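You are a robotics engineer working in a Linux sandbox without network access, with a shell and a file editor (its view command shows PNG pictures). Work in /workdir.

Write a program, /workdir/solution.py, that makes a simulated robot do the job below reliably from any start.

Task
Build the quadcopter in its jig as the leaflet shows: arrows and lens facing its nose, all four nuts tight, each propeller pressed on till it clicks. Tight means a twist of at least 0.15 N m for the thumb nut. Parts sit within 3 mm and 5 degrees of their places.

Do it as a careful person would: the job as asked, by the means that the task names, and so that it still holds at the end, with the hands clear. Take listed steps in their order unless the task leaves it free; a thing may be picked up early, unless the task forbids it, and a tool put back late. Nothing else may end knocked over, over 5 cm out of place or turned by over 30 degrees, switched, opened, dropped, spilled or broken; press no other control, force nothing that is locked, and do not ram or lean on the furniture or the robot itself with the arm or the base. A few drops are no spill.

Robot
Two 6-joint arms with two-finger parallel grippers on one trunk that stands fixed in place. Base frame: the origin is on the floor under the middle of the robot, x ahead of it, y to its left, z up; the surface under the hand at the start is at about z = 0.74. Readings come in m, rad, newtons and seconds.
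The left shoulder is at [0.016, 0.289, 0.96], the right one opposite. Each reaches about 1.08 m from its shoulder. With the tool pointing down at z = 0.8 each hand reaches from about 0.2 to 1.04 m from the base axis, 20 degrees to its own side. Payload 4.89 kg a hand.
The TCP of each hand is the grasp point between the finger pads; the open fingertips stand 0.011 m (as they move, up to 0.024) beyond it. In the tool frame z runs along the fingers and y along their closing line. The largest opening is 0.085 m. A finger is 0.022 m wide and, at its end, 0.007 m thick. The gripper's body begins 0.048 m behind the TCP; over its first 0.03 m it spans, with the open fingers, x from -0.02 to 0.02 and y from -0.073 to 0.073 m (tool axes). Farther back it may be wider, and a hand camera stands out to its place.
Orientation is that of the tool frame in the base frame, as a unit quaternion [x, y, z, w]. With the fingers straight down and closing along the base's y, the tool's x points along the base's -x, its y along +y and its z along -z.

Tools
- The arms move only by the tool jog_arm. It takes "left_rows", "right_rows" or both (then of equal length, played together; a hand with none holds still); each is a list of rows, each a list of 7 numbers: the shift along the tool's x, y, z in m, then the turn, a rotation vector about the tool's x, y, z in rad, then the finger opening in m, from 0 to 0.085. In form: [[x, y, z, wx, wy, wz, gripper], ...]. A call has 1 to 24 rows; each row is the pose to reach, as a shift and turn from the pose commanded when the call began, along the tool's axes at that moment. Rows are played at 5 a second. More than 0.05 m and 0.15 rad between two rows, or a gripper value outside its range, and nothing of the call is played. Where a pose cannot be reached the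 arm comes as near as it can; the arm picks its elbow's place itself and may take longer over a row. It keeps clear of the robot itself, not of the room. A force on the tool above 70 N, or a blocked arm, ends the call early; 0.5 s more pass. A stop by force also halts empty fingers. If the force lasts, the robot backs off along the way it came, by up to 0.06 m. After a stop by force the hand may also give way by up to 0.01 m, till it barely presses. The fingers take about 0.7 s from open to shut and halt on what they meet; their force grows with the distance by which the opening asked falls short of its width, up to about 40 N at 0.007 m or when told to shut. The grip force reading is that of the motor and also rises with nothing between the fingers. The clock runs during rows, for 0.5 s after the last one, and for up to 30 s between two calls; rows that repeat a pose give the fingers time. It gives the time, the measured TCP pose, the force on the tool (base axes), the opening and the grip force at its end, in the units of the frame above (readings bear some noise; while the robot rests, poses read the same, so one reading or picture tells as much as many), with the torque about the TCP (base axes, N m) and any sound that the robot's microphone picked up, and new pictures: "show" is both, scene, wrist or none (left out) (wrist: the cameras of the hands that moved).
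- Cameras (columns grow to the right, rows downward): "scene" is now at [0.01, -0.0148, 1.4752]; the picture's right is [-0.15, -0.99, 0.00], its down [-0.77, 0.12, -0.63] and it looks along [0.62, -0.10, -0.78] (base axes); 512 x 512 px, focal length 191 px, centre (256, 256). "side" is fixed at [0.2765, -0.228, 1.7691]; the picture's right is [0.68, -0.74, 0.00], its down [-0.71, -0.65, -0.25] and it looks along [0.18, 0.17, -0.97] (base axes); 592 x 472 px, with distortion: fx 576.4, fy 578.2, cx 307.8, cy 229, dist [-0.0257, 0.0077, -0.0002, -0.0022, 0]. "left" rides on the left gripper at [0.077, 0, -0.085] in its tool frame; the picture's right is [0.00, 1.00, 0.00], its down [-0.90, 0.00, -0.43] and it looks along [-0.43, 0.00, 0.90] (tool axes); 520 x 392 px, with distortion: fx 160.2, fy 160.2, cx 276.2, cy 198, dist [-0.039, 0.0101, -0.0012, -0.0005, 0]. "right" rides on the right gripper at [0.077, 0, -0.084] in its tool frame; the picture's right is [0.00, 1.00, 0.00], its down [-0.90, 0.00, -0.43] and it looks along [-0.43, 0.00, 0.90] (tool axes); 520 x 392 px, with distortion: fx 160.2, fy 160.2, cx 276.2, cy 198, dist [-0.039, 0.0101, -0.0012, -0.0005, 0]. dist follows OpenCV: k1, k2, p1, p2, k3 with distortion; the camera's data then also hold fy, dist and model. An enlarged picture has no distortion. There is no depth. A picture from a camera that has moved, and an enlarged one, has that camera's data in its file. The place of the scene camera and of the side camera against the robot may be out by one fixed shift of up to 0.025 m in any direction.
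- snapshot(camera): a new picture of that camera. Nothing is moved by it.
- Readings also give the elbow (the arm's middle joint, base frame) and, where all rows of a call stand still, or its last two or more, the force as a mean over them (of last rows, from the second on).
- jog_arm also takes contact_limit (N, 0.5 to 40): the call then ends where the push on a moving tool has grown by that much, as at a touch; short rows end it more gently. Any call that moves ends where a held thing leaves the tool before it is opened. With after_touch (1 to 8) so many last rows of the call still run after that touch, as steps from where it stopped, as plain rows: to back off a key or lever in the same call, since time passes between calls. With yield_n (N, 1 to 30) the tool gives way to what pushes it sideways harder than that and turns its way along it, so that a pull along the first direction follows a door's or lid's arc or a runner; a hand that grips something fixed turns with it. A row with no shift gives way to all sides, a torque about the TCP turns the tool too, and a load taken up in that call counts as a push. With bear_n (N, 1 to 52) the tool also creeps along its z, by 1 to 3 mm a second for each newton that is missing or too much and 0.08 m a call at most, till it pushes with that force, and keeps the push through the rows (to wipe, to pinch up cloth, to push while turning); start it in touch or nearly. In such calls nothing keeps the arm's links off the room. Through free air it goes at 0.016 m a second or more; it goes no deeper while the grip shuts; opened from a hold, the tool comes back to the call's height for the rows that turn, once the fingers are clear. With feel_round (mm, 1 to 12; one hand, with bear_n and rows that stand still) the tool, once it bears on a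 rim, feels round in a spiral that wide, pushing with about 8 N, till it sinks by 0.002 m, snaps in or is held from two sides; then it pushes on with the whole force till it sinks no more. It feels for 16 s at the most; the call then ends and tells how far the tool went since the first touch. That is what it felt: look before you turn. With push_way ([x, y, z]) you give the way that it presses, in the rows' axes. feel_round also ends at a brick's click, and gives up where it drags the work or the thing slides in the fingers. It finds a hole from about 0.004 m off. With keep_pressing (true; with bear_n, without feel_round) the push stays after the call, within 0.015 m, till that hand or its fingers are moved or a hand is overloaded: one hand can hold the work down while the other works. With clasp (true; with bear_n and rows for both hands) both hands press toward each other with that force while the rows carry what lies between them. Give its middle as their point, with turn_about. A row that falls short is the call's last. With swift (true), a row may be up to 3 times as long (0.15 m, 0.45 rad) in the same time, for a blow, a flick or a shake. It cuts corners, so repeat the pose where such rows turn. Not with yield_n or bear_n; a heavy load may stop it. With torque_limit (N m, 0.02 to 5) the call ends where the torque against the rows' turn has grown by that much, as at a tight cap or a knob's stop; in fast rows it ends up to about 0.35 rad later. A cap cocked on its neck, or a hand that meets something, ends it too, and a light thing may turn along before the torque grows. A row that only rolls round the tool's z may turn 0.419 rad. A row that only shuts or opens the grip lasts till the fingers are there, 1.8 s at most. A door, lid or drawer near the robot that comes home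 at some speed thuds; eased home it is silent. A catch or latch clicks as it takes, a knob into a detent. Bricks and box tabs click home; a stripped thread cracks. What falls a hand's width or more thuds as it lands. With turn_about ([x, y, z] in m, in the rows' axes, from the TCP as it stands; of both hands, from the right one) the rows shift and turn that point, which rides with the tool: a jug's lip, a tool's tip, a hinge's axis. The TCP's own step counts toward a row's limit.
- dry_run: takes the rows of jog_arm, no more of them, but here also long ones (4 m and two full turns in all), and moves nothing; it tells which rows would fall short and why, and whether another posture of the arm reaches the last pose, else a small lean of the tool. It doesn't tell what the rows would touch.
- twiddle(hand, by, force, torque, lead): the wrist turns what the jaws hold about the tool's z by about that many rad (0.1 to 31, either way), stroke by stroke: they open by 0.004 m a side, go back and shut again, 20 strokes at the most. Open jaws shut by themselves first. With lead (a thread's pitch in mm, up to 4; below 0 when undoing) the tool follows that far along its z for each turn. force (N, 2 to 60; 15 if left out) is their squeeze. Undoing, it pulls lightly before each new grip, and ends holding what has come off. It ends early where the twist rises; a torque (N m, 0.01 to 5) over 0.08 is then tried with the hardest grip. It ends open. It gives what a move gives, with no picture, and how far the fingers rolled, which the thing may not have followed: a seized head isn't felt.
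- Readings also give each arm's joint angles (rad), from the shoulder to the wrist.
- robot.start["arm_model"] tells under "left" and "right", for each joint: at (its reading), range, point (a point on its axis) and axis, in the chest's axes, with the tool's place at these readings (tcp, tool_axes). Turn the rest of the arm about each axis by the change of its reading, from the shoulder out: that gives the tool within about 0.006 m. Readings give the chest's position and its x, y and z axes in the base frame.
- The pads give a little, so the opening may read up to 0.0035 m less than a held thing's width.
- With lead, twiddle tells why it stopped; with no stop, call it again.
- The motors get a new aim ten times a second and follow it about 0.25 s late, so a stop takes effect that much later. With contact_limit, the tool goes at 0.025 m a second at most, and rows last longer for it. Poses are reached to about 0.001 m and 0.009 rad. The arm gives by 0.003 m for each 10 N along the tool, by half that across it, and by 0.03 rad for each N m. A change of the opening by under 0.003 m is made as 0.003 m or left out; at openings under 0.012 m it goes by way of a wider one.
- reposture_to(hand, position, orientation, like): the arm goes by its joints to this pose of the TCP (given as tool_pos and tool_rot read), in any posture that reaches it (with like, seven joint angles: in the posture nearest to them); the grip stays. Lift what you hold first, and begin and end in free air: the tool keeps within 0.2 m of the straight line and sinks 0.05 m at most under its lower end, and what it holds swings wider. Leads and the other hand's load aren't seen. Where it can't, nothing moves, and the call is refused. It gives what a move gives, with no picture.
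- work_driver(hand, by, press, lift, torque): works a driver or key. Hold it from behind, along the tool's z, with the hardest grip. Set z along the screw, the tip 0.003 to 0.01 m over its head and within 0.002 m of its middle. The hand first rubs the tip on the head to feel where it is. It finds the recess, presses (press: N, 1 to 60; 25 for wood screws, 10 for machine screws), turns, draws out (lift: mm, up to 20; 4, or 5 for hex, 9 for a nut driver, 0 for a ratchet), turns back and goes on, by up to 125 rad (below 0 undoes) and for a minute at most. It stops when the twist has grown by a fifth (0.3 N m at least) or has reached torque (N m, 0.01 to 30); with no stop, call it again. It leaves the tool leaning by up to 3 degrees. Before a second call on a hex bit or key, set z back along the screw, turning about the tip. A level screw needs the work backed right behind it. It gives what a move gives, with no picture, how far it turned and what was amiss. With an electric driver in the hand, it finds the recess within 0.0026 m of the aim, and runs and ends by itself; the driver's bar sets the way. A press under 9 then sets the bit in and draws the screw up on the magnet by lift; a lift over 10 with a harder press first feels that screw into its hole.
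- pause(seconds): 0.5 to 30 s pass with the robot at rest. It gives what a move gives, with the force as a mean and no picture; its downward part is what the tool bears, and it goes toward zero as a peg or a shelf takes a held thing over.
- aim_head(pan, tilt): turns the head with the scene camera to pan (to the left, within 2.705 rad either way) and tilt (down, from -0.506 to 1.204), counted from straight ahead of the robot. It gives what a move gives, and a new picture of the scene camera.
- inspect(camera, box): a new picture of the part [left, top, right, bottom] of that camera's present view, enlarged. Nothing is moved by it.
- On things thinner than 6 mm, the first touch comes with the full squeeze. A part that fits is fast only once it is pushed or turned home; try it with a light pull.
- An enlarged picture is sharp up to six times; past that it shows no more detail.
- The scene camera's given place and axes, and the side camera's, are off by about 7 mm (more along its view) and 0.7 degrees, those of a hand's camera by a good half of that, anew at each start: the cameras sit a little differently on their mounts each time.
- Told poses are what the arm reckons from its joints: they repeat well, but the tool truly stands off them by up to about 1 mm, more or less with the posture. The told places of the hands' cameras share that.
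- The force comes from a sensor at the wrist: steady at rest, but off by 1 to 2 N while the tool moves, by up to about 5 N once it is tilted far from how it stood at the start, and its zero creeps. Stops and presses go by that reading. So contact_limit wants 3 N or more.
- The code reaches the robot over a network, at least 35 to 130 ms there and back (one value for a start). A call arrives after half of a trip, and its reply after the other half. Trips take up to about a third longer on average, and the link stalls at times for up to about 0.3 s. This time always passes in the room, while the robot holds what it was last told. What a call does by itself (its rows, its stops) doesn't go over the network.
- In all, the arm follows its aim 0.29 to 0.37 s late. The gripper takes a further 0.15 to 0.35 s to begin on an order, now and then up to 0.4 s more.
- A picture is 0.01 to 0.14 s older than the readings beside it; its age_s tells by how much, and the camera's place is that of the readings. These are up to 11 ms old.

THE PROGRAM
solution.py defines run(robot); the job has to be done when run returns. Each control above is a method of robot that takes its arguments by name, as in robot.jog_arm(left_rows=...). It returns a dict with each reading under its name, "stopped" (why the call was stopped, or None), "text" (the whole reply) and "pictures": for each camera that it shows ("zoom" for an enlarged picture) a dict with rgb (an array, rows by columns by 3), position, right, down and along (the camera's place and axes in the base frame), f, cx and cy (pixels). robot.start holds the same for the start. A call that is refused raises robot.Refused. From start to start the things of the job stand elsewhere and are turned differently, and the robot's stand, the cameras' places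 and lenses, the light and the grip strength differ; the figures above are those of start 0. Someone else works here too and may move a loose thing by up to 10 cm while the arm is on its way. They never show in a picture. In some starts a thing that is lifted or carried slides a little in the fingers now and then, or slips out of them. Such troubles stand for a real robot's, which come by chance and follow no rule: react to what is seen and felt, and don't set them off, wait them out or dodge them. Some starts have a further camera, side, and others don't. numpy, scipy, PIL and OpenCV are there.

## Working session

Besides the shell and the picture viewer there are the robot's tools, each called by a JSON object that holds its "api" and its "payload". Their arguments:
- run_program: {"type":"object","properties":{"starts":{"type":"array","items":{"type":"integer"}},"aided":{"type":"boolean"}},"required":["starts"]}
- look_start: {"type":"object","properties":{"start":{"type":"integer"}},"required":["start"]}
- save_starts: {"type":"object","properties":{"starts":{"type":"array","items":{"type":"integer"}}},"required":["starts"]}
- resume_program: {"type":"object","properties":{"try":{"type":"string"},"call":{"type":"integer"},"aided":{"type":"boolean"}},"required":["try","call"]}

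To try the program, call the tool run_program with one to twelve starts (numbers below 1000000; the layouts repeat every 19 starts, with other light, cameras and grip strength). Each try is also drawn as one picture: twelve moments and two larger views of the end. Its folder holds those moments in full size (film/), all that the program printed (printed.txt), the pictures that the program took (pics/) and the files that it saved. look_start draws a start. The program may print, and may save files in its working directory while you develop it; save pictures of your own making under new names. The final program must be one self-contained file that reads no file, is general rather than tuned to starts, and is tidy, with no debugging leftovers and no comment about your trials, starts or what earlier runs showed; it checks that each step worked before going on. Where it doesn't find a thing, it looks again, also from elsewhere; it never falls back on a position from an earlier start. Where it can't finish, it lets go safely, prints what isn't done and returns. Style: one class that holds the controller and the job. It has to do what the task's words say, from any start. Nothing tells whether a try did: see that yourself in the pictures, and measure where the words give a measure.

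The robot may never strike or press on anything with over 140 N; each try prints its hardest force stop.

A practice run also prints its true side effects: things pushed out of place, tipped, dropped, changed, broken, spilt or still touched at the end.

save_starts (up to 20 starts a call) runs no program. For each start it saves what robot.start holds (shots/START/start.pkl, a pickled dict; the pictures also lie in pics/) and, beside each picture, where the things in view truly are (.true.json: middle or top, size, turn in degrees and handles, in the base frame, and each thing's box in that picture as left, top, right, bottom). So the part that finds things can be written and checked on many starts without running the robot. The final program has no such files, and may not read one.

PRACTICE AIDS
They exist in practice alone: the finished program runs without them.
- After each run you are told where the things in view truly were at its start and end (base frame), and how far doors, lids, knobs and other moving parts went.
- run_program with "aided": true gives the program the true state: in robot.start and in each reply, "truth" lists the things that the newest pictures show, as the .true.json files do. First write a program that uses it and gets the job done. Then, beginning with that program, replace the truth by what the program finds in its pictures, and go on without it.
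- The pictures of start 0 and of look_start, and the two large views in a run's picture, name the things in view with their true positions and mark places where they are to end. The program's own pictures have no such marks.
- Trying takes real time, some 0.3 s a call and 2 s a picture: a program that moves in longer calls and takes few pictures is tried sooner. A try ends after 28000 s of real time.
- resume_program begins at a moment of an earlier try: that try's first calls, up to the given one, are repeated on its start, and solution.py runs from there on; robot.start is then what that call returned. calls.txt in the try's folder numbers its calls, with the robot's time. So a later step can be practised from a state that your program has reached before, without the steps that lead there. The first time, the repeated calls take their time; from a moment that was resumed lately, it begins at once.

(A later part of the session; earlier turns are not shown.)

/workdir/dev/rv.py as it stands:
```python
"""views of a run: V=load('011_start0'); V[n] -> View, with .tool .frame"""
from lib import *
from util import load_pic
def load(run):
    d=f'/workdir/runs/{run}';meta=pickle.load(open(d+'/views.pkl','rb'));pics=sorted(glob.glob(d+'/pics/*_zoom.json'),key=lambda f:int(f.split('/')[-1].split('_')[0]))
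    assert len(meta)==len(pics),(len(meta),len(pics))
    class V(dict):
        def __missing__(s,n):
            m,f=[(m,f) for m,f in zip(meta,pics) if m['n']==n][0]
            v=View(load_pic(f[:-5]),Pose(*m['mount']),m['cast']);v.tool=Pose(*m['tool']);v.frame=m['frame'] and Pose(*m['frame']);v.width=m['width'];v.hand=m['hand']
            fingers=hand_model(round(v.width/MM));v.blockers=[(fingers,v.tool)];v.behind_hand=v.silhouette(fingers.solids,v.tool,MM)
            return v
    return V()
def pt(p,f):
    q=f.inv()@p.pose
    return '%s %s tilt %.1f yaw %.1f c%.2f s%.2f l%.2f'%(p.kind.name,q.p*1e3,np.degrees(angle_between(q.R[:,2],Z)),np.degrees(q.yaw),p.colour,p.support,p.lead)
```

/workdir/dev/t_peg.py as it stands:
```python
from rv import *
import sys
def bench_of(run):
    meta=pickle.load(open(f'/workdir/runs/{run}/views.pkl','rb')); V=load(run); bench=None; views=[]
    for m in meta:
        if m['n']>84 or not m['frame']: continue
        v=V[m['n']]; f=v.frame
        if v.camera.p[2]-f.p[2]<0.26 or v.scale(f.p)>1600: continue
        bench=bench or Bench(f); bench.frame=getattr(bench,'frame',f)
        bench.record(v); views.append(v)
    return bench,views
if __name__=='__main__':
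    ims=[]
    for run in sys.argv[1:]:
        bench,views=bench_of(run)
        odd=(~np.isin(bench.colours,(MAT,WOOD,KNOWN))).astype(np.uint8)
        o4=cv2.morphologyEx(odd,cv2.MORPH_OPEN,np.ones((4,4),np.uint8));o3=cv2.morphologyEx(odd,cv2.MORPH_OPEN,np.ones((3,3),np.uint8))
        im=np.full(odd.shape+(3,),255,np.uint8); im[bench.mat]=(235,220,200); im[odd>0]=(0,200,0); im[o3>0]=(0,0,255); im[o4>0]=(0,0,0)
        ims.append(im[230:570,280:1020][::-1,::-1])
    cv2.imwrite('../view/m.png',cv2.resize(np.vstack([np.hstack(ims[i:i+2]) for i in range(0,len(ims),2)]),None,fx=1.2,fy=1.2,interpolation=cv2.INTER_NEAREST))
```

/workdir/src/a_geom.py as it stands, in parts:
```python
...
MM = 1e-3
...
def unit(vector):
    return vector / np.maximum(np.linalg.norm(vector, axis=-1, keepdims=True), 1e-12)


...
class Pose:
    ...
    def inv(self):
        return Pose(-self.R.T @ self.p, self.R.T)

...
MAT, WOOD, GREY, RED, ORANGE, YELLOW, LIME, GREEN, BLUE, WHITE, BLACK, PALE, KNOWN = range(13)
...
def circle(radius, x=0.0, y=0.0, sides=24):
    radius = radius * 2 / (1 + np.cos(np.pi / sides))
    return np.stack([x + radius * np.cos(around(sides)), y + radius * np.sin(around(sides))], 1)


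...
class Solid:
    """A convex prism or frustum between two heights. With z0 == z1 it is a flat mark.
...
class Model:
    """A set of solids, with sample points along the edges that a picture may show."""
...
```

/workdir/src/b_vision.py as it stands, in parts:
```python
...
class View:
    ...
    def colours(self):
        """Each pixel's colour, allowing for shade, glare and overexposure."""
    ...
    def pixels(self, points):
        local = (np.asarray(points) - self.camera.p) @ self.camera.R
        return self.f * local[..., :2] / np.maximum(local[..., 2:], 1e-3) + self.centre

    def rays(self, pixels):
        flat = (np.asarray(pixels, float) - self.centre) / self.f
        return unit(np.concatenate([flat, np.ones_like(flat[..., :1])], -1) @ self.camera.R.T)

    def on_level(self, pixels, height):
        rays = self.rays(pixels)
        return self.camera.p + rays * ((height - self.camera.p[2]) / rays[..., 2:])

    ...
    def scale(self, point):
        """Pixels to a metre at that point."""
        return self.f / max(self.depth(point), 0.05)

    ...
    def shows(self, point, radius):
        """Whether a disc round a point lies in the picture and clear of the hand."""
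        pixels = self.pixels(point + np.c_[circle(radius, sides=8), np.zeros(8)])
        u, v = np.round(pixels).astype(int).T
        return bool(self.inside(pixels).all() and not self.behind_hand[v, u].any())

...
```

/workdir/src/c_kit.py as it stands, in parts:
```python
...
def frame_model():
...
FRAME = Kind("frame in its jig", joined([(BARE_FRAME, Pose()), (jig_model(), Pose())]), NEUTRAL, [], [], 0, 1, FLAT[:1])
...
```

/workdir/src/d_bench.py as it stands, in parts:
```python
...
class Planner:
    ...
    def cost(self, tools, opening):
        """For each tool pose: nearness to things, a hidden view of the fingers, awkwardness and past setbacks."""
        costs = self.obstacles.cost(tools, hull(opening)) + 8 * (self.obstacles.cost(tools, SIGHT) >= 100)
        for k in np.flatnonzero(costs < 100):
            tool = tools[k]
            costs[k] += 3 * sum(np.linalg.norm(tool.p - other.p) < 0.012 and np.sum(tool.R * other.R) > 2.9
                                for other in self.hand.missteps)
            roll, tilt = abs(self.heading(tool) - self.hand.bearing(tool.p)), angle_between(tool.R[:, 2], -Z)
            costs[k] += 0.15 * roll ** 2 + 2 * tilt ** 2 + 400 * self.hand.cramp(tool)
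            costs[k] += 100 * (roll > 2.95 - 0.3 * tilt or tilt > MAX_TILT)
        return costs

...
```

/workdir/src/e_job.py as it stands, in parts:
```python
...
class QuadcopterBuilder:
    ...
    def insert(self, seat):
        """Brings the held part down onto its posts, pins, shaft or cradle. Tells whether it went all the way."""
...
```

View /workdir/view/m.png

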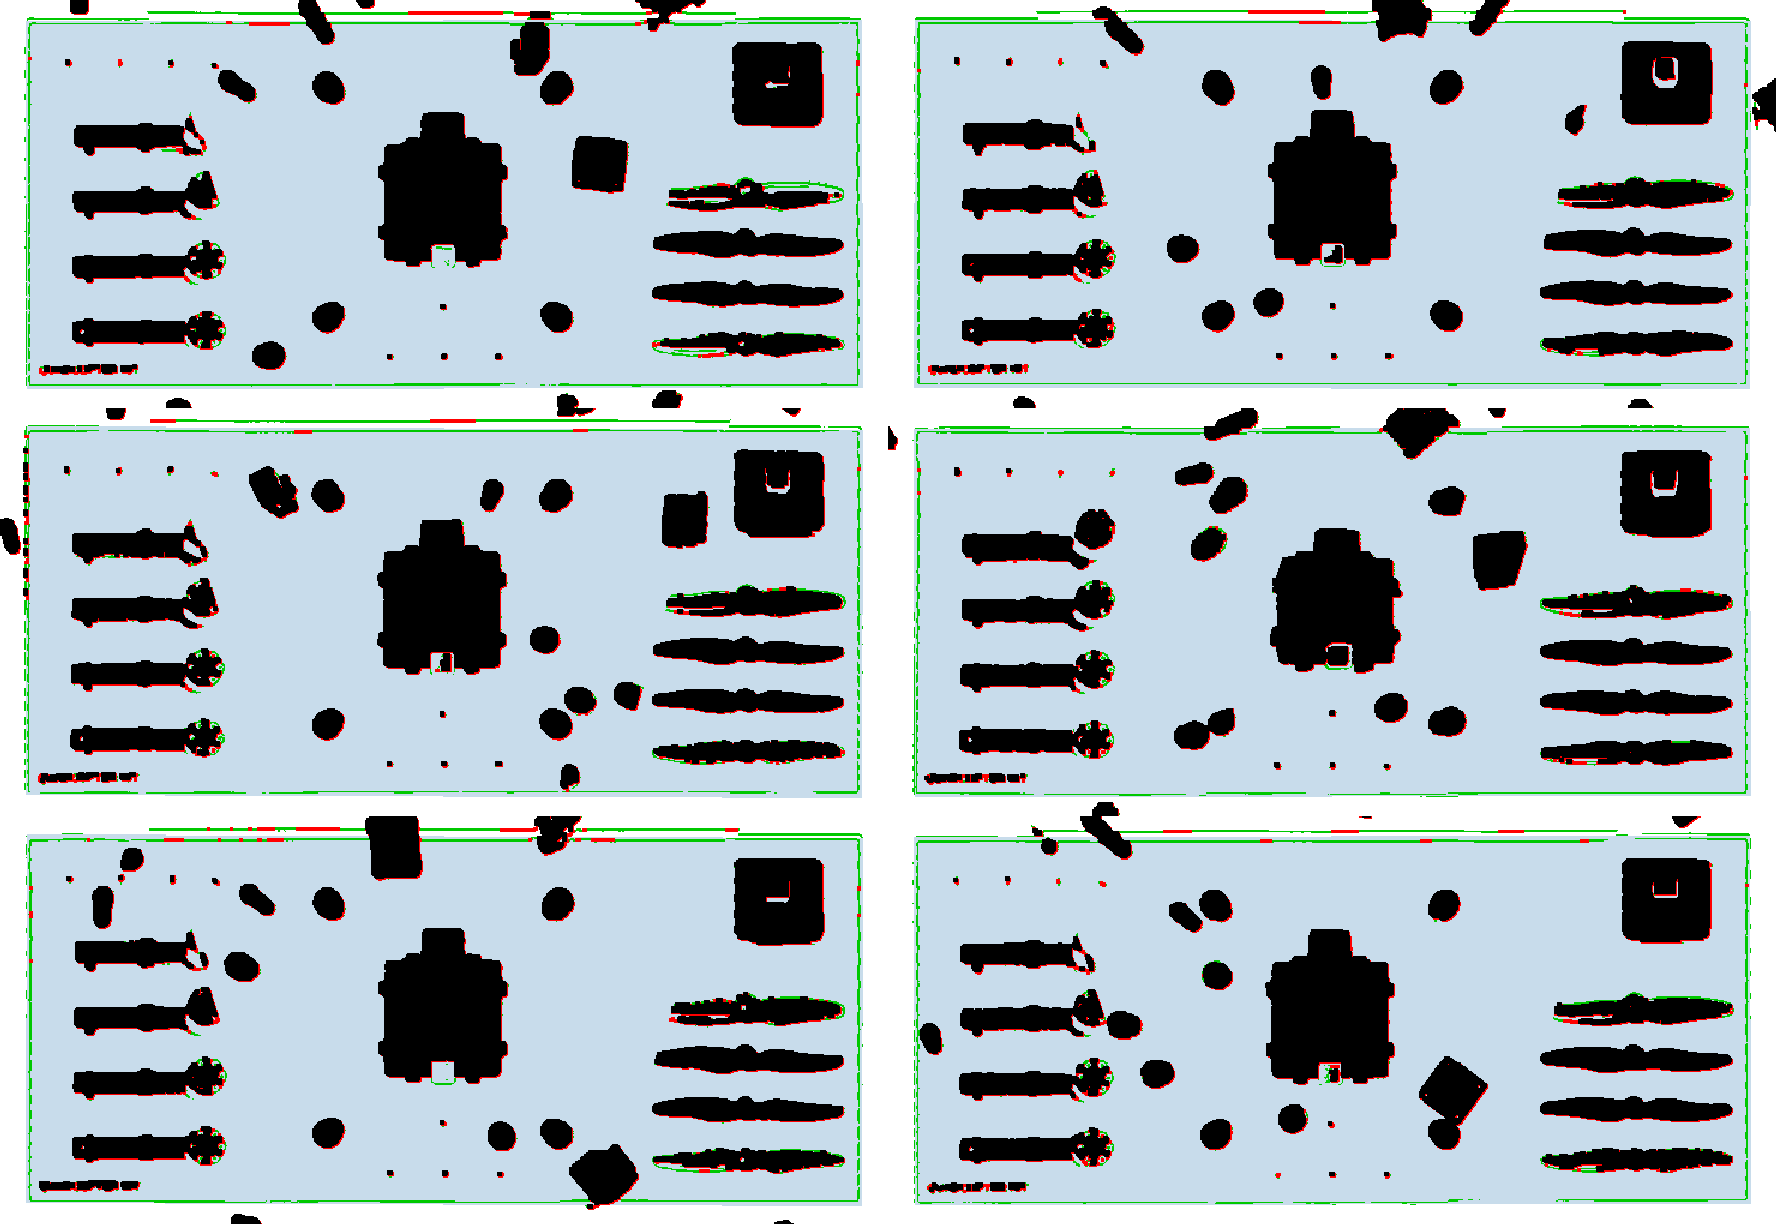

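```bash
cd /workdir/dev && sed -n 1,60p ../src/c_kit.py | cut -c1-150; cat > t_peg2.py <<'E'
from t_peg import *
np.set_printoptions(precision=1,suppress=True,linewidth=200)
guess=[(112,313),(112,270),(112,228),(112,190),(-87,0),(-128,45),(-128,0),(-128,-45)]
import glob,os
seen=set()
for d in sorted(glob.glob('/workdir/runs/01[678]_start*')):
    run=os.path.basename(d);lay=int(run.split('start')[1])%19
    if lay in seen: continue
    seen.add(lay)
    meta=pickle.load(open(d+'/views.pkl','rb')); V=load(run); rays={g:[] for g in guess}
    for m in meta:
        if m['n']>130 or not m['frame']: continue
        v=V[m['n']]; f=v.frame
        for g in guess:
            P=f(np.r_[g,-8]*MM)
            if not v.shows(P,0.012): continue
            u=v.pixels(P); r=int(8*MM*v.scale(P)); a,b=np.round(u).astype(int)
            w=v.rgb[max(b-r,0):b+r+1,max(a-r,0):a+r+1].astype(np.float32); c=v.colours[max(b-r,0):b+r+1,max(a-r,0):a+r+1]
            if w.shape[0]!=2*r+1 or w.shape[1]!=2*r+1 or (c==MAT).mean()<0.75: continue
            red=cv2.GaussianBlur(w[...,0],(0,0),MM*v.scale(P)); 
            if red.max()<np.median(red)*1.15: continue
            m2=red>(red.max()+np.median(red))/2; yy,xx=np.nonzero(m2)
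            q=v.on_level(np.array([xx.mean()+a-r,yy.mean()+b-r]),f.p[2])
            c0=f.inv()(v.camera.p); rays[g].append((c0,unit(f.inv()(q)-c0)))
    out=[]
    for g in guess:
        if rays[g]: out.append(np.median([c+d*(-0.0055-c[2])/d[2] for c,d in rays[g]],0)[:2]*1e3)
        else: out.append(None)
    print(lay,*out)
E
python t_peg2.py
```

```text
# ---------------------------------------------------------------- the kit

CORNERS = [(1, 1), (1, -1), (-1, -1), (-1, 1)]
OVERTURNED = Pose(R=turn(X * np.pi))
MAT_SIZE, MAT_THICKNESS, MAT_BELOW_FRAME = np.array([0.306, 0.696]), 14 * MM, 13.5 * MM
MOTOR = 91.7    # mm along an arm, from its hole


def frame_model():
    solids = [Solid(oblong(91.9, 91.9, corner=3), -3, 0, "grey", edges="t"),
              Solid(arrow(25.4, 32.9, 40.7, 5, 13.3), 0, 0, "white"),
              Solid(oblong(14.7, 15.7, -42, corner=0.8), 0, 7.6, "amber", edges="t"),
              Solid(oblong(22.2, 30, 55.05), 0, 8, "grey", edges="t"),
              Solid(oblong(18.6, 26.4, 55.05), 8, 8, "grey")]
    for quarter in (upright(yaw=yaw) for yaw in around(4)):
        solids += [Solid(circle(2.5, 27, 27, 16), 0, 42.3, "steel", place=quarter, edges="s"),
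                   Solid(circle(1.5, 27, 27, 16), 43.3, 43.3, "steel", place=quarter),
                   Solid(circle(1.5, 15.25, 15.25, 12), 0, 21, "steel", place=quarter, edges="s")]
    return Model(solids, 1.5)


def jig_model():
    """The rests for the motors, and the stops that hold the frame."""
    return Model([Solid(outline, -13.5, top, "grey", place=upright(yaw=yaw), edges="t") for yaw in around(4)
                  for outline, top in ((circle(11, 91.95, 91.95), -0.2), (oblong(3.8, 9.9, 48.4, 24), -0.6),
                                       (oblong(3.8, 9.9, 48.4, -24), -0.6))], 1.5)


def arm_model():
    return Model([Solid(oblong(88, 16, 36, corner=1.5), 0, 6, "grey", edges="tb"),
                  Solid(circle(3.1, sides=16), 6, 6, "hole"),
                  Solid(circle(15, MOTOR), 0, 6, "grey", edges="sb"),
                  Solid(circle(12, MOTOR), 6, 11.3, "steel", edges=""),
                  Solid(circle(14, MOTOR), 11.3, 23.6, "steel"),
                  Solid(circle(14, MOTOR), 23.6, 25.6, "steel", top=circle(11.9, MOTOR), edges=""),
                  Solid(circle(2.5, MOTOR, 0, 16), 25.6, 32, "steel", edges="sb"),
                  Solid(circle(1.5, MOTOR, 0, 12), 33, 33, "steel"),
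                  Solid(oblong(9, 16.3, 49.8), 0, 7.8, "white", edges="t")], 1.5)


def board_model(width, block, height, paint):
    k = block / 22
    solids = [Solid(oblong(width, width, corner=2.5), 7.1, 8.7, paint),
              Solid(oblong(block - 0.4, block - 0.4, corner=0.5), 8.7, height, paint, edges="t"),
              Solid(arrow(-8.95 * k, -0.1, 8.95 * k, 5.85 * k, 15.3 * k), height, height, "white")]
    for sx, sy in CORNERS:
        solids += [Solid(circle(1.9, 15.25 * sx, 15.25 * sy, 12), 8.7, 8.7, "hole"),
                   Solid(circle(3.2, 15.25 * sx, 15.25 * sy, 12), 0, 7.1, "leg", edges="sb")]
    return Model(solids)


def camera_model():
    forward = Pose([0, 0, 17 * MM], turn(Y * np.pi / 2))
    return Model([Solid(oblong(17.6, 23.6, corner=1.4), 0.35, 25.65, "yellow"),
                  Solid(circle(7), 8.9, 17.9, "lens", top=circle(6.5), place=forward)])


def sleeve_model():
    return Model([Solid(circle(6.5), 0.2, 24.8, "red"), Solid(circle(2.9), 24.8, 24.8, "hole"),
                  Solid(circle(2.9), -0.2, -0.2, "hole", place=OVERTURNED)])
0 [112.2 312.1] [112.  270.1] [112.1 228. ] [112.3 186.1] [-84.9   0.2] [-127.9   45.1] [-127.8    0.2] [-127.5  -45.2]
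1 [111.9 312.8] [112.1 270.4] [112.2 228.3] [111.9 186.3] [-85.2   0.3] [-128.1   45.1] [-128.2    0.5] [-128.1  -44.1]
3 [112.5 311.8] [112.5 269.9] [112.4 227.8] [112.3 185.9] [-85.    0.1] [-127.5   44.4] [-127.8   -0. ] [-127.5  -45.6]
4 [111.2 312.4] [111.6 270.2] [111.7 228.3] [111.8 186. ] [-85.2   0.1] [-128.1   44.7] [-127.9    0. ] [-127.9  -44.7]
6 [111.4 312.2] [111.6 270.1] [111.6 227.8] [111.7 185.8] [-84.9   0.1] [-127.5   43.9] [-127.6   -0.9] [-127.6  -45.4]
7 [111.9 312.1] [112. 270.] [111.9 228. ] [111.8 185.9] [-85.   -0.2] [-128.2   45. ] [-128.4    0.4] [-128.4  -44.2]
8 [112.5 312. ] [112.4 269.9] [112.4 227.9] [112.2 185.8] [-84.8   0.2] [-127.8   44.9] [-127.9    0.2] [-128.   -44.3]
11 [111.2 312.2] [111.2 270. ] [111.3 228. ] [111.4 185.8] [-84.8  -0. ] [-128.2   44.4] [-128.4   -0.3] [-128.3  -44.9]
12 [110.2 312.3] [110.4 270.2] [110.8 228.3] [111.  186.2] [-84.9   0. ] [-128.5   44.1] [-128.3   -0.4] [-128.4  -45.1]
14 [113.9 311. ] [113.3 269.4] [113.1 227. ] [112.7 185.1] [-84.9   0. ] [-127.8   45.4] [-127.8    0.6] [-127.9  -44. ]
17 [111.6 312.1] [111.8 270.1] [112.1 227.9] [111.8 186. ] [-85.1  -0. ] [-128.3   44.1] [-128.2   -0.5] [-128.3  -45.1]
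18 [112.9 312.3] [112.8 269.8] [112.4 227.8] [112.5 186.1] [-84.7   0.3] [-127.9   44.5] None [-127.   -43.5]
2 [110.8 311.6] [110.7 270.4] [110.8 228.6] [110.9 186.4] [-85.  -0.] [-128.3   44.1] [-128.4   -0.5] [-127.9  -45.3]
5 [111.2 312.7] [111.  270.6] [110.8 228.2] [111.5 186. ] [-84.9  -0. ] [-128.    44.2] [-127.9   -0.8] [-128.   -45.7]
9 [110.6 312.8] [110.9 270.5] [111.  228.6] [111.5 186.4] [-85.3   0.2] [-128.8   44.4] [-128.5   -0.1] [-128.6  -44.8]
10 [112.1 312.4] [112.  270.7] [112.1 228.2] [112.1 185.9] [-84.9   0.2] [-127.8   44.7] [-127.9   -0.1] [-127.9  -44.6]
13 [110.6 312.2] [110.6 270.2] [111.3 228.2] [111.6 185.9] [-85.1   0.1] None [-128.    -0.8] [-128.3  -44.9]
15 [111.1 312.4] [111.4 270.1] [111.5 228. ] [111.5 185.9] [-85.    0.1] [-127.8   43.9] [-127.8   -0.6] [-127.6  -45.1]
16 [111.8 312. ] [111.7 269.9] [111.9 227.7] [111.7 185.7] [-85.1  -0. ] [-128.1   44.6] [-128.2   -0.2] [-128.1  -44.7]
```

```bash
cd /workdir/dev && grep -n 'FRAME' ../src/*.py | cut -c1-190; grep -n 'def block' -A12 ../src/b_vision.py; grep -n 'def explain' -A8 ../src/b_vision.py; cat > t_peg3.py <<'E'
from rv import *
V=load('018_start164'); ims=[]
for n,g in ((438,(112,312)),(522,(112,312)),(522,(112,270))):
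    v=V[n]; f=v.frame; im=np.ascontiguousarray(v.rgb[...,::-1]).astype(np.uint8)
    c=np.round(v.pixels(f(np.r_[g,-9]*MM))).astype(int); o=c-40
    im=cv2.resize(im[o[1]:o[1]+80,o[0]:o[0]+80],None,fx=6,fy=6,interpolation=cv2.INTER_CUBIC)
    for z,col in ((-13.5,(0,0,255)),(-5.5,(0,255,0))):
        for u,w in (v.pixels(f(np.c_[circle(2,*g),np.full(len(circle(2)),z)]*MM))-o+0.5)*6: cv2.circle(im,(int(u),int(w)),1,col,-1)
    ims.append(im)
cv2.imwrite('../view/m.png',np.hstack([cv2.resize(i,(480,480)) for i in ims]))
E
python t_peg3.py
```

```text
../src/c_kit.py:5:MAT_SIZE, MAT_THICKNESS, MAT_BELOW_FRAME = np.array([0.306, 0.696]), 14 * MM, 13.5 * MM
../src/c_kit.py:166:BARE_FRAME = frame_model()
../src/c_kit.py:167:FRAME = Kind("frame in its jig", joined([(BARE_FRAME, Pose()), (jig_model(), Pose())]), NEUTRAL, [], [], 0, 1, FLAT[:1])
../src/d_bench.py:44:        self.mat_level = frame.p[2] - MAT_BELOW_FRAME
../src/e_job.py:176:        return ([(FRAME.model, frame)] + [(seat.kind.model, frame @ seat.pose) for seat in self.seats if seat.pose]
../src/e_job.py:231:            blobs = view.blobs(FRAME.colours, level + MAT_BELOW_FRAME)
../src/e_job.py:232:            found = [locate(FRAME, [view], place, 0, [level]) for place, area in blobs if 0.4 < area / FRAME.area < 2]
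../src/e_job.py:247:        mount, frame, support = fit_mount(FRAME.model, frame, views)
../src/e_job.py:642:        return joined([(BARE_FRAME, Pose())] + [(seat.kind.model, seat.pose_at(seat.height)) for seat in self.seats
68:    def blocked(self, points):
69-        covered = np.zeros(len(points), bool)
70-        for model, pose in self.blockers:
71-            back = pose.inv()
72-            covered |= model.hidden(back(points), back(self.camera.p))
73-        return covered
74-
75-    def silhouette(self, solids, pose, margin=0.0):
76-        mask = np.zeros(self.size[::-1], np.uint8)
77-        for solid in solids:
78-            corners = np.clip(self.pixels(pose(solid.corners)), -5000, 5000)
79-            cv2.fillConvexPoly(mask, cv2.convexHull(np.round(corners).astype(np.int32)), 1)
80-        if margin:
--
97:    def block(self, model, pose, depth=np.inf):
98-        """Takes a thing out of the picture, or those of its solids that lie wholly before a depth."""
99-        mask = self.silhouette([s for s in model.bodies if 0.005 < self.depth(pose(s.corners)).max() < depth], pose, MM)
100-        if mask.any():
101-            self.blockers.append((model, pose))
102-            self.colours[mask] = KNOWN
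103-
104-    def blobs(self, colours, height):
105-        """Middle and area of each patch of these colours, taken to lie at that height."""
106-        scale = self.scale(self.on_level(self.size / 2, height))
107-        mask = cv2.morphologyEx(np.isin(self.colours, colours).astype(np.uint8), cv2.MORPH_OPEN, disc(MM * scale))
108-        mask = cv2.morphologyEx(mask, cv2.MORPH_CLOSE, disc(MM * scale))
109-        _, _, stats, middles = cv2.connectedComponentsWithStats(mask)
87:    def explain(self, model, pose, margin=1.5 * MM):
88-        """Takes the pixels that show a known thing out of the search for others."""
89-        if not self.inside(self.pixels(pose(model.centre)), -model.radius * self.scale(pose.p)):
90-            return
91-        for paint in {solid.paint for solid in model.solids}:
92-            mask = self.silhouette([s for s in model.solids if s.paint == paint], pose, margin)
93-            agrees = EVIDENCE[paint] > -1
94-            agrees[[MAT, WOOD]], agrees[[GREY, PALE, BLACK]] = False, True
95-            self.colours[mask & agrees[self.colours]] = KNOWNTraceback (most recent call last):
  File "/workdir/dev/t_peg3.py", line 6, in <module>
    im=cv2.resize(im[o[1]:o[1]+80,o[0]:o[0]+80],None,fx=6,fy=6,interpolation=cv2.INTER_CUBIC)
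cv2.error: OpenCV(4.12.0) /io/opencv/modules/imgproc/src/resize.cpp:4208: error: (-215:Assertion failed) !ssize.empty() in function 'resize'
```

View /workdir/view/m.png

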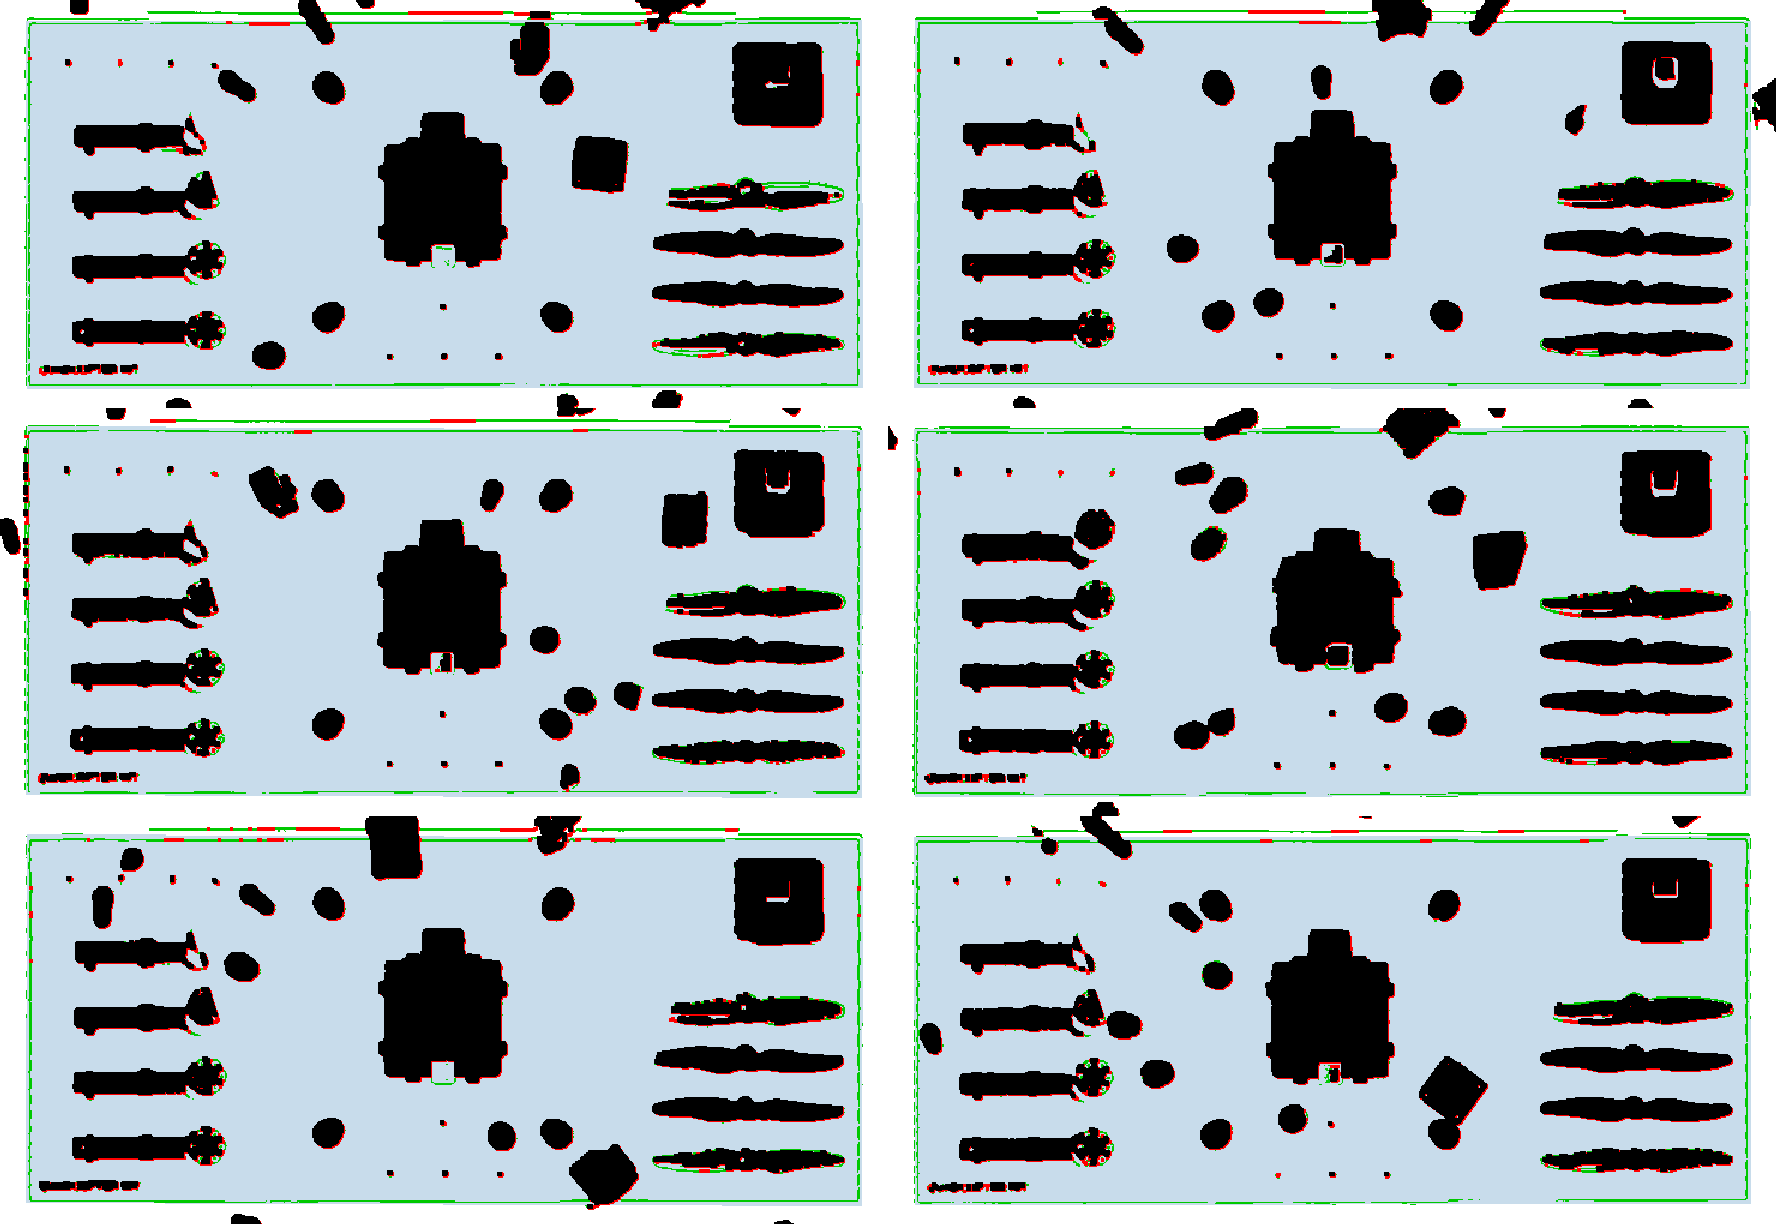

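```bash
cd /workdir/dev && sed -i 's/o=c-40/o=np.clip(c-40,0,v.size-80)/; s/(522,(112,270))/(434,(112,312))/' t_peg3.py && python t_peg3.py
```

```text
(no output)
```

View /workdir/view/m.png

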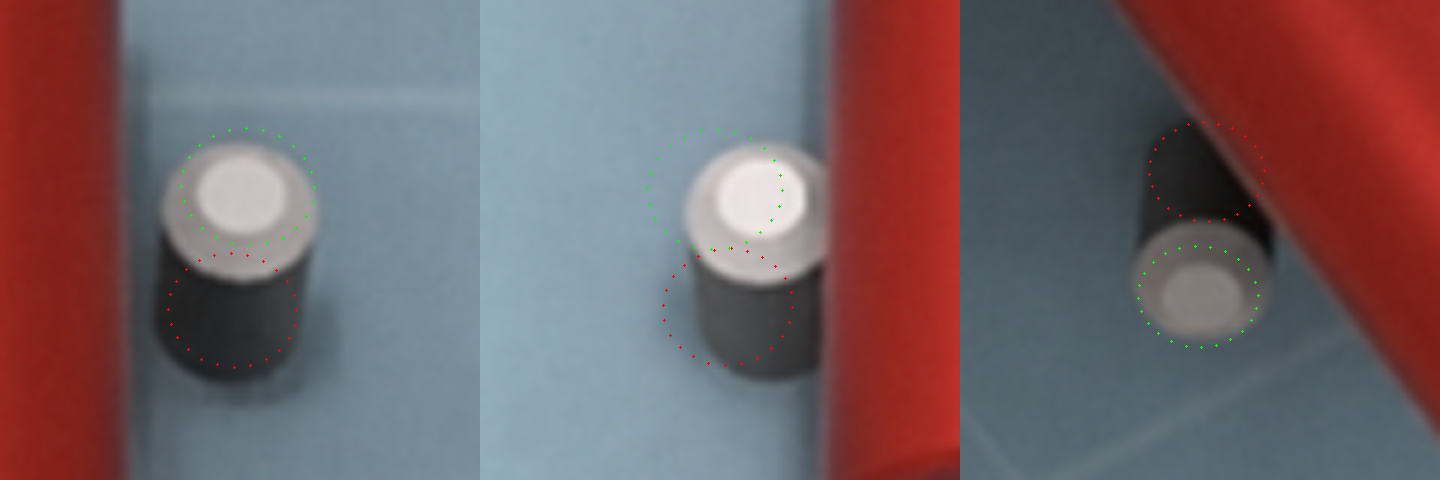

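```bash
cd /workdir && cp -r src old/src_018 && python - <<'E'
import sys; sys.path.insert(0,'dev'); from ed import *
sub(K,"np.array([0.306, 0.696])","np.array([0.310, 0.700])")
sub(K,'''def arm_model():''','''def peg_model():
    """The empty pegs on the mat."""
    places = [(112, 186), (112, 228), (112, 270), (112, 312), (-85, 0), (-128, -45), (-128, 0), (-128, 45)]
    return Model([Solid(circle(2.5, x, y, 12), -13.5, -5.5, "grey") for x, y in places])


def arm_model():''')
sub(K,"BARE_FRAME = frame_model()","BARE_FRAME, PEGS = frame_model(), peg_model()")
sub(J,'''        return ([(FRAME.model, frame)] + [(seat.kind.model, frame @ seat.pose) for seat in self.seats if seat.pose]
                + [(part.kind.model, part.pose) for part in self.loose if part is not without])''','''        return ([(FRAME.model, frame), (PEGS, frame)]
                + [(seat.kind.model, frame @ seat.pose) for seat in self.seats if seat.pose]
                + [(part.kind.model, part.pose) for part in self.loose if part is not without])''')
sub(B,"costs[k] += 3 * sum(","costs[k] += 6 * sum(")
E
for r in 018_start153 018_start159 017_start133 016_start122; do echo $r; grep -n -B7 -A2 'speed controller slipped' runs/$r/log.txt | grep -v settle | cut -c1-210; done
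```

```text
018_start153
105- 300.1 c210    reloc 2 speed controller [71.6 -373.9 -20.9] tilt 15.9 yaw -45.3 c0.94 s0.75 l0.15
106- 300.1 c211    plan cost 3.2 fit w22 open 31 tilt 16 head -0.81 tip [0.  0.  9.5] -> [0.0 0.0 0.0] tilt 0.0 yaw -0.0 tilt 0 head -0.00
107- 308.8 c214    reloc 3 speed controller [71.8 -373.6 -21.3] tilt 16.0 yaw -45.3 c0.94 s0.67 l0.13
108- 308.8 c215    plan cost 3.2 fit w22 open 31 tilt 16 head -0.81 tip [0.  0.  9.5] -> [0.0 0.0 0.0] tilt 0.0 yaw -0.0 tilt 0 head -0.00
110- 321.0 c222    gripped d [-0.1  0.4  0. ] [-0.  -0.6  0.1] own c0.92 s0.65 F[ 0.  -0.5  3.1] w22.1 g31
111- 325.8 c224     # jog_arm {} stopped in row 11 (right hand): the held thing left the tool; the commanded pose is now the measured one tip z 87.4 F[ 0.1 -0.6 -0.1] w14.4 g0
112: 325.8 c224  !! SETBACK in play : the speed controller slipped out of the fingers
113- 325.8 c224  RECOVER; last located speed controller [71.8 -373.6 -21.3] tilt 16.0 yaw -45.3 c0.94 s0.67 l0.13
114- 328.3 c228    identify [ 14.4 -75.2  -5.5] speed controller [15.3 -75.7 -13.7] tilt 0.0 yaw -6.2 c0.94 s0.61 l0.16
018_start159
34- 111.7 c80     reloc 1 speed controller [-57.3 -99.2 -13.1] tilt 0.1 yaw -126.1 c0.91 s0.75 l0.13
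35- 111.7 c82     plan cost 13.6 MAT w22 open 31 tilt 0 head -0.63 tip [ 0. -0. 10.] -> [-20.1 -118.0 -13.6] tilt 0.1 yaw -112.5 tilt 0 head -0.39
36- 116.3 c84     reloc 2 speed controller [-57.3 -99.2 -14.0] tilt 0.1 yaw -126.1 c0.93 s0.73 l0.16
37- 116.3 c85     plan cost 13.6 MAT w22 open 31 tilt 0 head -0.63 tip [ 0. -0. 10.] -> [-20.1 -118.0 -13.6] tilt 0.1 yaw -112.5 tilt 0 head -0.39
39- 129.3 c92     gripped d [0.1 0.1 0. ] [ 0.  -0.   0.1] own c0.87 s0.66 F[ 0.5 -0.2  0.6] w22.0 g23
40- 132.7 c94      # jog_arm {} stopped in row 5 (right hand): the held thing left the tool; the commanded pose is now the measured one tip z 79.2 F[ 0.3 -0.7  0.3] w13.2 g0
41: 132.7 c94   !! SETBACK in play : the speed controller slipped out of the fingers
42- 132.7 c94   RECOVER; last located speed controller [-57.3 -99.2 -14.0] tilt 0.1 yaw -126.1 c0.93 s0.73 l0.16
43- 135.7 c99     identify [ -42.  -100.2   -5.5] speed controller [-41.7 -99.6 -12.9] tilt 0.0 yaw -121.0 c0.89 s0.60 l0.12
017_start133
32- 115.4 c78     reloc 1 speed controller [-102.9 -142.1 -13.8] tilt 0.1 yaw 16.7 c0.92 s0.71 l0.15
33- 115.4 c80     plan cost 13.3 MAT w22 open 31 tilt 0 head 0.29 tip [-0.  0. 10.] -> [-23.7 -122.1 -13.6] tilt 0.0 yaw 22.6 tilt 0 head 0.39
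34- 119.6 c82     reloc 2 speed controller [-102.7 -142.1 -13.8] tilt 0.0 yaw 16.7 c0.92 s0.67 l0.16
35- 119.6 c83     plan cost 13.3 MAT w22 open 31 tilt 0 head 0.29 tip [ 0.  0. 10.] -> [-23.7 -122.1 -13.6] tilt 0.0 yaw 22.6 tilt 0 head 0.39
37- 131.2 c89     gripped d [-0.2  0.1 -0. ] [ 0.  -0.  -0.2] own c0.85 s0.62 F[-0.3 -0.2 -0.1] w22.0 g37
38- 135.1 c91      # jog_arm {} stopped in row 7 (right hand): the held thing left the tool; the commanded pose is now the measured one tip z 28.8 F[-0.7  0.2  0.3] w14.0 g0
39: 135.1 c91   !! SETBACK in play : the speed controller slipped out of the fingers
40- 135.1 c91   RECOVER; last located speed controller [-102.7 -142.1 -13.8] tilt 0.0 yaw 16.7 c0.92 s0.67 l0.16
41- 140.0 c95   == front left arm
016_start122
117- 360.3 c244    reloc 1 speed controller [-14.9 -98.8 -13.5] tilt 0.0 yaw -144.7 c0.90 s0.59 l0.13
118- 360.3 c246    plan cost 3.0 fit w22 open 31 tilt 0 head 0.62 tip [0.  0.  9.5] -> [0.0 0.0 0.0] tilt 0.0 yaw 0.0 tilt 0 head 3.14
119- 363.4 c248    reloc 2 speed controller [-14.8 -98.8 -13.6] tilt 0.0 yaw -144.7 c0.91 s0.62 l0.13
120- 363.4 c249    plan cost 3.0 fit w22 open 31 tilt 0 head 0.61 tip [0.  0.  9.5] -> [0.0 0.0 0.0] tilt 0.0 yaw 0.0 tilt 0 head 3.14
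122- 374.9 c256    gripped d [0.1 0.2 0. ] [-0.  -0.   0.1] own c0.92 s0.58 F[-0.5  0.1  0.8] w22.1 g26
123- 379.5 c258     # jog_arm {} stopped in row 10 (right hand): the held thing left the tool; the commanded pose is now the measured one tip z 88.0 F[0.  0.  0.3] w13.1 g0
124: 379.5 c258  !! SETBACK in play : the speed controller slipped out of the fingers
125- 379.5 c258  RECOVER; last located speed controller [-14.8 -98.8 -13.6] tilt 0.0 yaw -144.7 c0.91 s0.62 l0.13
126- 383.3 c262    identify [-17.1 -66.1  -5.5] speed controller [-15.8 -67.6 -8.4] tilt 0.0 yaw -87.5 c0.83 s0.33 l0.04
```

```bash
cd /workdir && cat runs/01[678]_start*/log.txt | grep -o 'SETBACK in .*' | cut -c1-110 | sort | uniq -c | sort -rn; grep -n 'class Model' -A42 src/a_geom.py | cut -c1-150
```

```text
     14 SETBACK in approach : the fingers met something beside the part
      8 SETBACK in relocate : the thumb nut is no longer where it was
      7 SETBACK in grip : the sleeve was not gripped squarely
      5 SETBACK in play : the motor arm slipped out of the fingers
      4 SETBACK in relocate : the sleeve is no longer where it was
      4 SETBACK in relocate : the orange propeller is no longer where it was
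      4 SETBACK in relocate : the camera is no longer where it was
      4 SETBACK in play : the speed controller slipped out of the fingers
      3 SETBACK in play : the sleeve slipped out of the fingers
      1 SETBACK in relocate : the motor arm is no longer where it was
      1 SETBACK in play : the top plate slipped out of the fingers
      1 SETBACK in play : the thumb nut slipped out of the fingers
      1 SETBACK in play : stopped in row 2 (right hand): the held thing left the tool; the commanded pose is now the m
      1 SETBACK in insert : the rear right arm has shifted in the fingers
      1 SETBACK in insert : the front right arm has shifted in the fingers
      1 SETBACK in insert : the front left arm has shifted in the fingers
      1 SETBACK in grip : the thumb nut was not gripped squarely
      1 SETBACK in grip : the flight controller was not gripped squarely
      1 SETBACK in grip : the camera was not gripped squarely
248:class Model:
249-    """A set of solids, with sample points along the edges that a picture may show."""
250-
251-    def __init__(self, solids, spacing=1.0):
252-        self.solids = solids
253-        self.bodies = [s for s in solids if not s.flat]
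254-        self.corners = np.concatenate([s.corners for s in solids])
255-        self.centre = (self.corners.min(0) + self.corners.max(0)) / 2
256-        self.radius = np.linalg.norm(self.corners - self.centre, axis=1).max()
257-        rows = []
258-        for solid in solids:
259-            for a, b, n1, n2 in solid.segments():
260-                counts = np.maximum(1, np.round(np.linalg.norm(b - a, axis=1) / (spacing * MM))).astype(int)
261-                edge = np.repeat(np.arange(len(a)), counts)
262-                along = np.concatenate([(np.arange(n) + 0.5) / n for n in counts])[:, None]
263-                sharp = (np.einsum("ij,ij->i", n1, n2) < 0.75) | solid.flat
264-                rows.append((a[edge] + along * (b - a)[edge], unit(b - a)[edge], n1[edge], n2[edge], sharp[edge]))
265-        self.points, self.tangents, self.n1, self.n2, self.sharp = (np.concatenate(c) for c in zip(*rows))
266-
267-    def hidden(self, points, eye):
268-        covered = np.zeros(len(points), bool)
269-        for solid in self.bodies:
270-            covered |= solid.hides(points, eye)
271-        return covered
272-
273-    def visible(self, eye):
274-        """Indices of the edge samples seen from a point in the model's frame."""
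275-        sight = unit(eye - self.points)
276-        a, b = np.einsum("ij,ij->i", sight, self.n1), np.einsum("ij,ij->i", sight, self.n2)
277-        seen = np.flatnonzero(np.where(self.sharp, np.maximum(a, b) > 0.1, a * b < 0))
278-        return seen[~self.hidden(self.points[seen], eye)]
279-
280-    def scatter(self, count):
281-        """Evenly spread points of the surface, with normals, paints and the area that each stands for."""
282-        faces = [solid.triangles() for solid in self.bodies]
283-        paints = np.repeat([list(PAINTS).index(solid.paint) for solid in self.bodies], [len(f) for f in faces])
284-        a, b, c = np.concatenate(faces).transpose(1, 0, 2)
285-        normals = np.cross(b - a, c - a)
286-        total = np.cumsum(np.linalg.norm(normals, axis=1)) / 2
287-        k = np.arange(count)
288-        face = np.searchsorted(total, (k + 0.5) / count * total[-1])
289-        u, v = np.sqrt(k * 0.7548777 % 1)[:, None], (k * 0.5698403 % 1)[:, None]
290-        points = a[face] * (1 - u) + u * (b[face] * (1 - v) + c[face] * v)
```

```bash
cd /workdir && for f in $(grep -l 'not gripped squarely' runs/01[678]_start*/log.txt | grep -v 164); do echo $f; grep -B5 -A5 'not gripped squarely' $f | grep -E 'reloc [23]|plan|gripped|touch|identify.*\] [a-z ]*(sleeve|nut|camera|controller) \[|chose' | grep -v 'no:' | cut -c1-190; done | head -70
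```

```text
runs/016_start118/log.txt
 151.3 c106    plan cost 11.5 MAT w19 open 28 tilt 0 head 1.57 tip [-0. -0.  4.] -> [-84.6 149.7 -13.4] tilt 0.1 yaw 0.2 tilt 0 head 1.57
 157.6 c108    reloc 2 thumb nut [-103.5 121.6 -14.1] tilt 0.1 yaw 0.2 c0.85 s0.74 l0.19
 157.6 c109    plan cost 11.5 MAT w19 open 28 tilt 0 head 1.57 tip [-0. -0.  4.] -> [-84.6 149.7 -13.4] tilt 0.1 yaw 0.2 tilt 0 head 1.57
 173.2 c117  !! SETBACK in grip : the thumb nut was not gripped squarely
 179.8 c123    identify [-58.  149.2  -5.5] thumb nut [-58.5 149.2 -17.4] tilt 0.1 yaw 0.2 c0.94 s0.66 l0.01
runs/016_start121/log.txt
 574.3 c378    plan cost 2.0 fit w13 open 22 tilt 0 head 0.00 tip [ 0.  0. 14.] -> [27.0 27.0 6.0] tilt 0.0 yaw 15.0 tilt 0 head 0.26
 576.8 c380    reloc 2 sleeve [59.7 147.0 -13.3] tilt 0.0 yaw -0.1 c0.99 s0.74 l1.87
 576.8 c381    plan cost 2.0 fit w13 open 22 tilt 0 head -0.00 tip [ 0.  0. 14.] -> [27.0 27.0 6.0] tilt 0.0 yaw 15.0 tilt 0 head 0.26
 591.0 c390  !! SETBACK in grip : the sleeve was not gripped squarely
 595.4 c395    identify [-27.2 122.1  -5.7] sleeve [-25.0 123.1 -13.8] tilt 0.0 yaw -0.1 c0.80 s0.49 l1.56
 597.6 c397    chose left sleeve [-25.0 123.1 -13.8] tilt 0.0 yaw -0.1 c0.80 s0.49 l1.56
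runs/016_start131/log.txt
 618.0 c374    reloc 2 sleeve [184.4 62.7 -21.6] tilt 89.9 yaw -85.3 c0.96 s0.55 l1.66
 618.0 c375    plan cost 39.2 MAT w13 open 22 tilt 14 head 0.01 tip [-1.   0.2 12.5] -> [109.1 172.0 -6.2] tilt 90.0 yaw -36.1 tilt 0 head -2.20
 623.7 c377    reloc 3 sleeve [184.4 62.7 -21.8] tilt 89.9 yaw -85.4 c0.96 s0.57 l1.68
 623.7 c378    plan cost 39.2 MAT w13 open 22 tilt 14 head 0.01 tip [-1.   0.2 12.5] -> [109.1 172.0 -6.2] tilt 90.0 yaw -36.0 tilt 0 head -2.20
 638.6 c386  !! SETBACK in grip : the sleeve was not gripped squarely
 644.4 c391    identify [194.6  -1.9  -4.7] sleeve [184.9 -2.4 -20.7] tilt 90.0 yaw 79.8 c0.95 s0.47 l1.56
 646.8 c393    chose left sleeve [136.8 136.8 -13.0] tilt 0.0 yaw 0.0 c0.90 s0.50 l1.66
runs/017_start143/log.txt
 523.8 c337    reloc 2 camera [-38.1 -125.9 -13.3] tilt 0.1 yaw -112.4 c1.44 s0.45 l0.19
 523.8 c338    plan cost 1.7 fit w24 open 33 tilt 0 head -1.96 tip [ 0.  0. 12.] -> [55.0 0.0 0.0] tilt 0.0 yaw -0.0 tilt 0 head 0.00
 532.7 c341    reloc 3 camera [-38.2 -125.8 -13.5] tilt 0.0 yaw -112.1 c1.37 s0.50 l0.21
 532.7 c342    plan cost 1.7 fit w24 open 33 tilt 0 head -1.96 tip [ 0.  0. 12.] -> [55.0 0.0 0.0] tilt 0.0 yaw -0.0 tilt 0 head 0.00
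 546.6 c349  !! SETBACK in grip : the camera was not gripped squarely
 553.5 c354    identify [ -91.4 -140.9   -5.5] camera [-89.7 -140.1 -13.2] tilt 0.1 yaw -112.3 c1.44 s0.35 l0.06
 556.2 c356    chose right camera [-89.7 -140.1 -13.2] tilt 0.1 yaw -112.3 c1.44 s0.35 l0.06
runs/017_start148/log.txt
 326.8 c230    reloc 2 flight controller [152.4 -122.2 -19.0] tilt 27.0 yaw 86.4 c0.87 s0.61 l0.12
 326.8 c231    plan cost 14.3 MAT w20 open 29 tilt 20 head -0.07 tip [ 0.   0.8 11.4] -> [20.9 -121.8 -13.6] tilt 0.1 yaw 90.4 tilt 7 head -0.00
 333.1 c233    reloc 3 flight controller [152.1 -122.3 -18.8] tilt 27.1 yaw 86.6 c0.85 s0.57 l0.10
 333.1 c234    plan cost 14.3 MAT w20 open 29 tilt 20 head -0.07 tip [ 0.   0.8 11.4] -> [20.9 -121.8 -13.6] tilt 0.1 yaw 90.4 tilt 7 head -0.00
 349.6 c244  !! SETBACK in grip : the flight controller was not gripped squarely
 354.3 c249    identify [ 157.7 -199.4   -5.5] flight controller [158.8 -199.8 -17.7] tilt 26.9 yaw 6.6 c0.85 s0.52 l0.14
runs/017_start150/log.txt
 878.8 c614    reloc 2 sleeve [183.8 62.5 -22.2] tilt 90.0 yaw 87.1 c0.96 s0.52 l1.63
 878.8 c615    plan cost 38.0 MAT w13 open 22 tilt 14 head -0.03 tip [-1.   0.3 12.5] -> [94.9 145.3 -6.1] tilt 90.0 yaw -38.2 tilt 0 head -2.24
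 884.3 c617    reloc 3 sleeve [183.7 62.5 -22.3] tilt 90.0 yaw 87.1 c0.96 s0.53 l1.62
 884.3 c618    plan cost 38.0 MAT w13 open 22 tilt 14 head -0.02 tip [-1.   0.3 12.5] -> [94.9 145.3 -6.1] tilt 90.0 yaw -37.9 tilt 0 head -2.24
 899.6 c626  !! SETBACK in grip : the sleeve was not gripped squarely
 906.5 c632    chose left sleeve [183.9 62.6 -20.0] tilt 90.5 yaw 105.7 c0.96 s0.53 l1.62
 918.9 c640    reloc 2 sleeve [183.5 60.9 -21.5] tilt 89.9 yaw 86.6 c0.96 s0.52 l1.63
 918.9 c641    plan cost 38.6 MAT w13 open 22 tilt 14 head -0.03 tip [-1.  -0.2 12.5] -> [95.9 144.6 -6.1] tilt 90.0 yaw 147.7 tilt 0 head -2.14
 924.5 c643    reloc 3 sleeve [183.7 61.0 -21.7] tilt 89.9 yaw 86.6 c0.95 s0.53 l1.63
 924.5 c644    plan cost 38.6 MAT w13 open 22 tilt 14 head -0.03 tip [-1.  -0.2 12.5] -> [95.9 144.6 -6.1] tilt 90.0 yaw 147.6 tilt 0 head -2.14
 940.9 c652  !! SETBACK in grip : the sleeve was not gripped squarely
 948.1 c658    chose left sleeve [183.7 61.6 -20.4] tilt 89.9 yaw 83.0 c0.95 s0.53 l1.63
```

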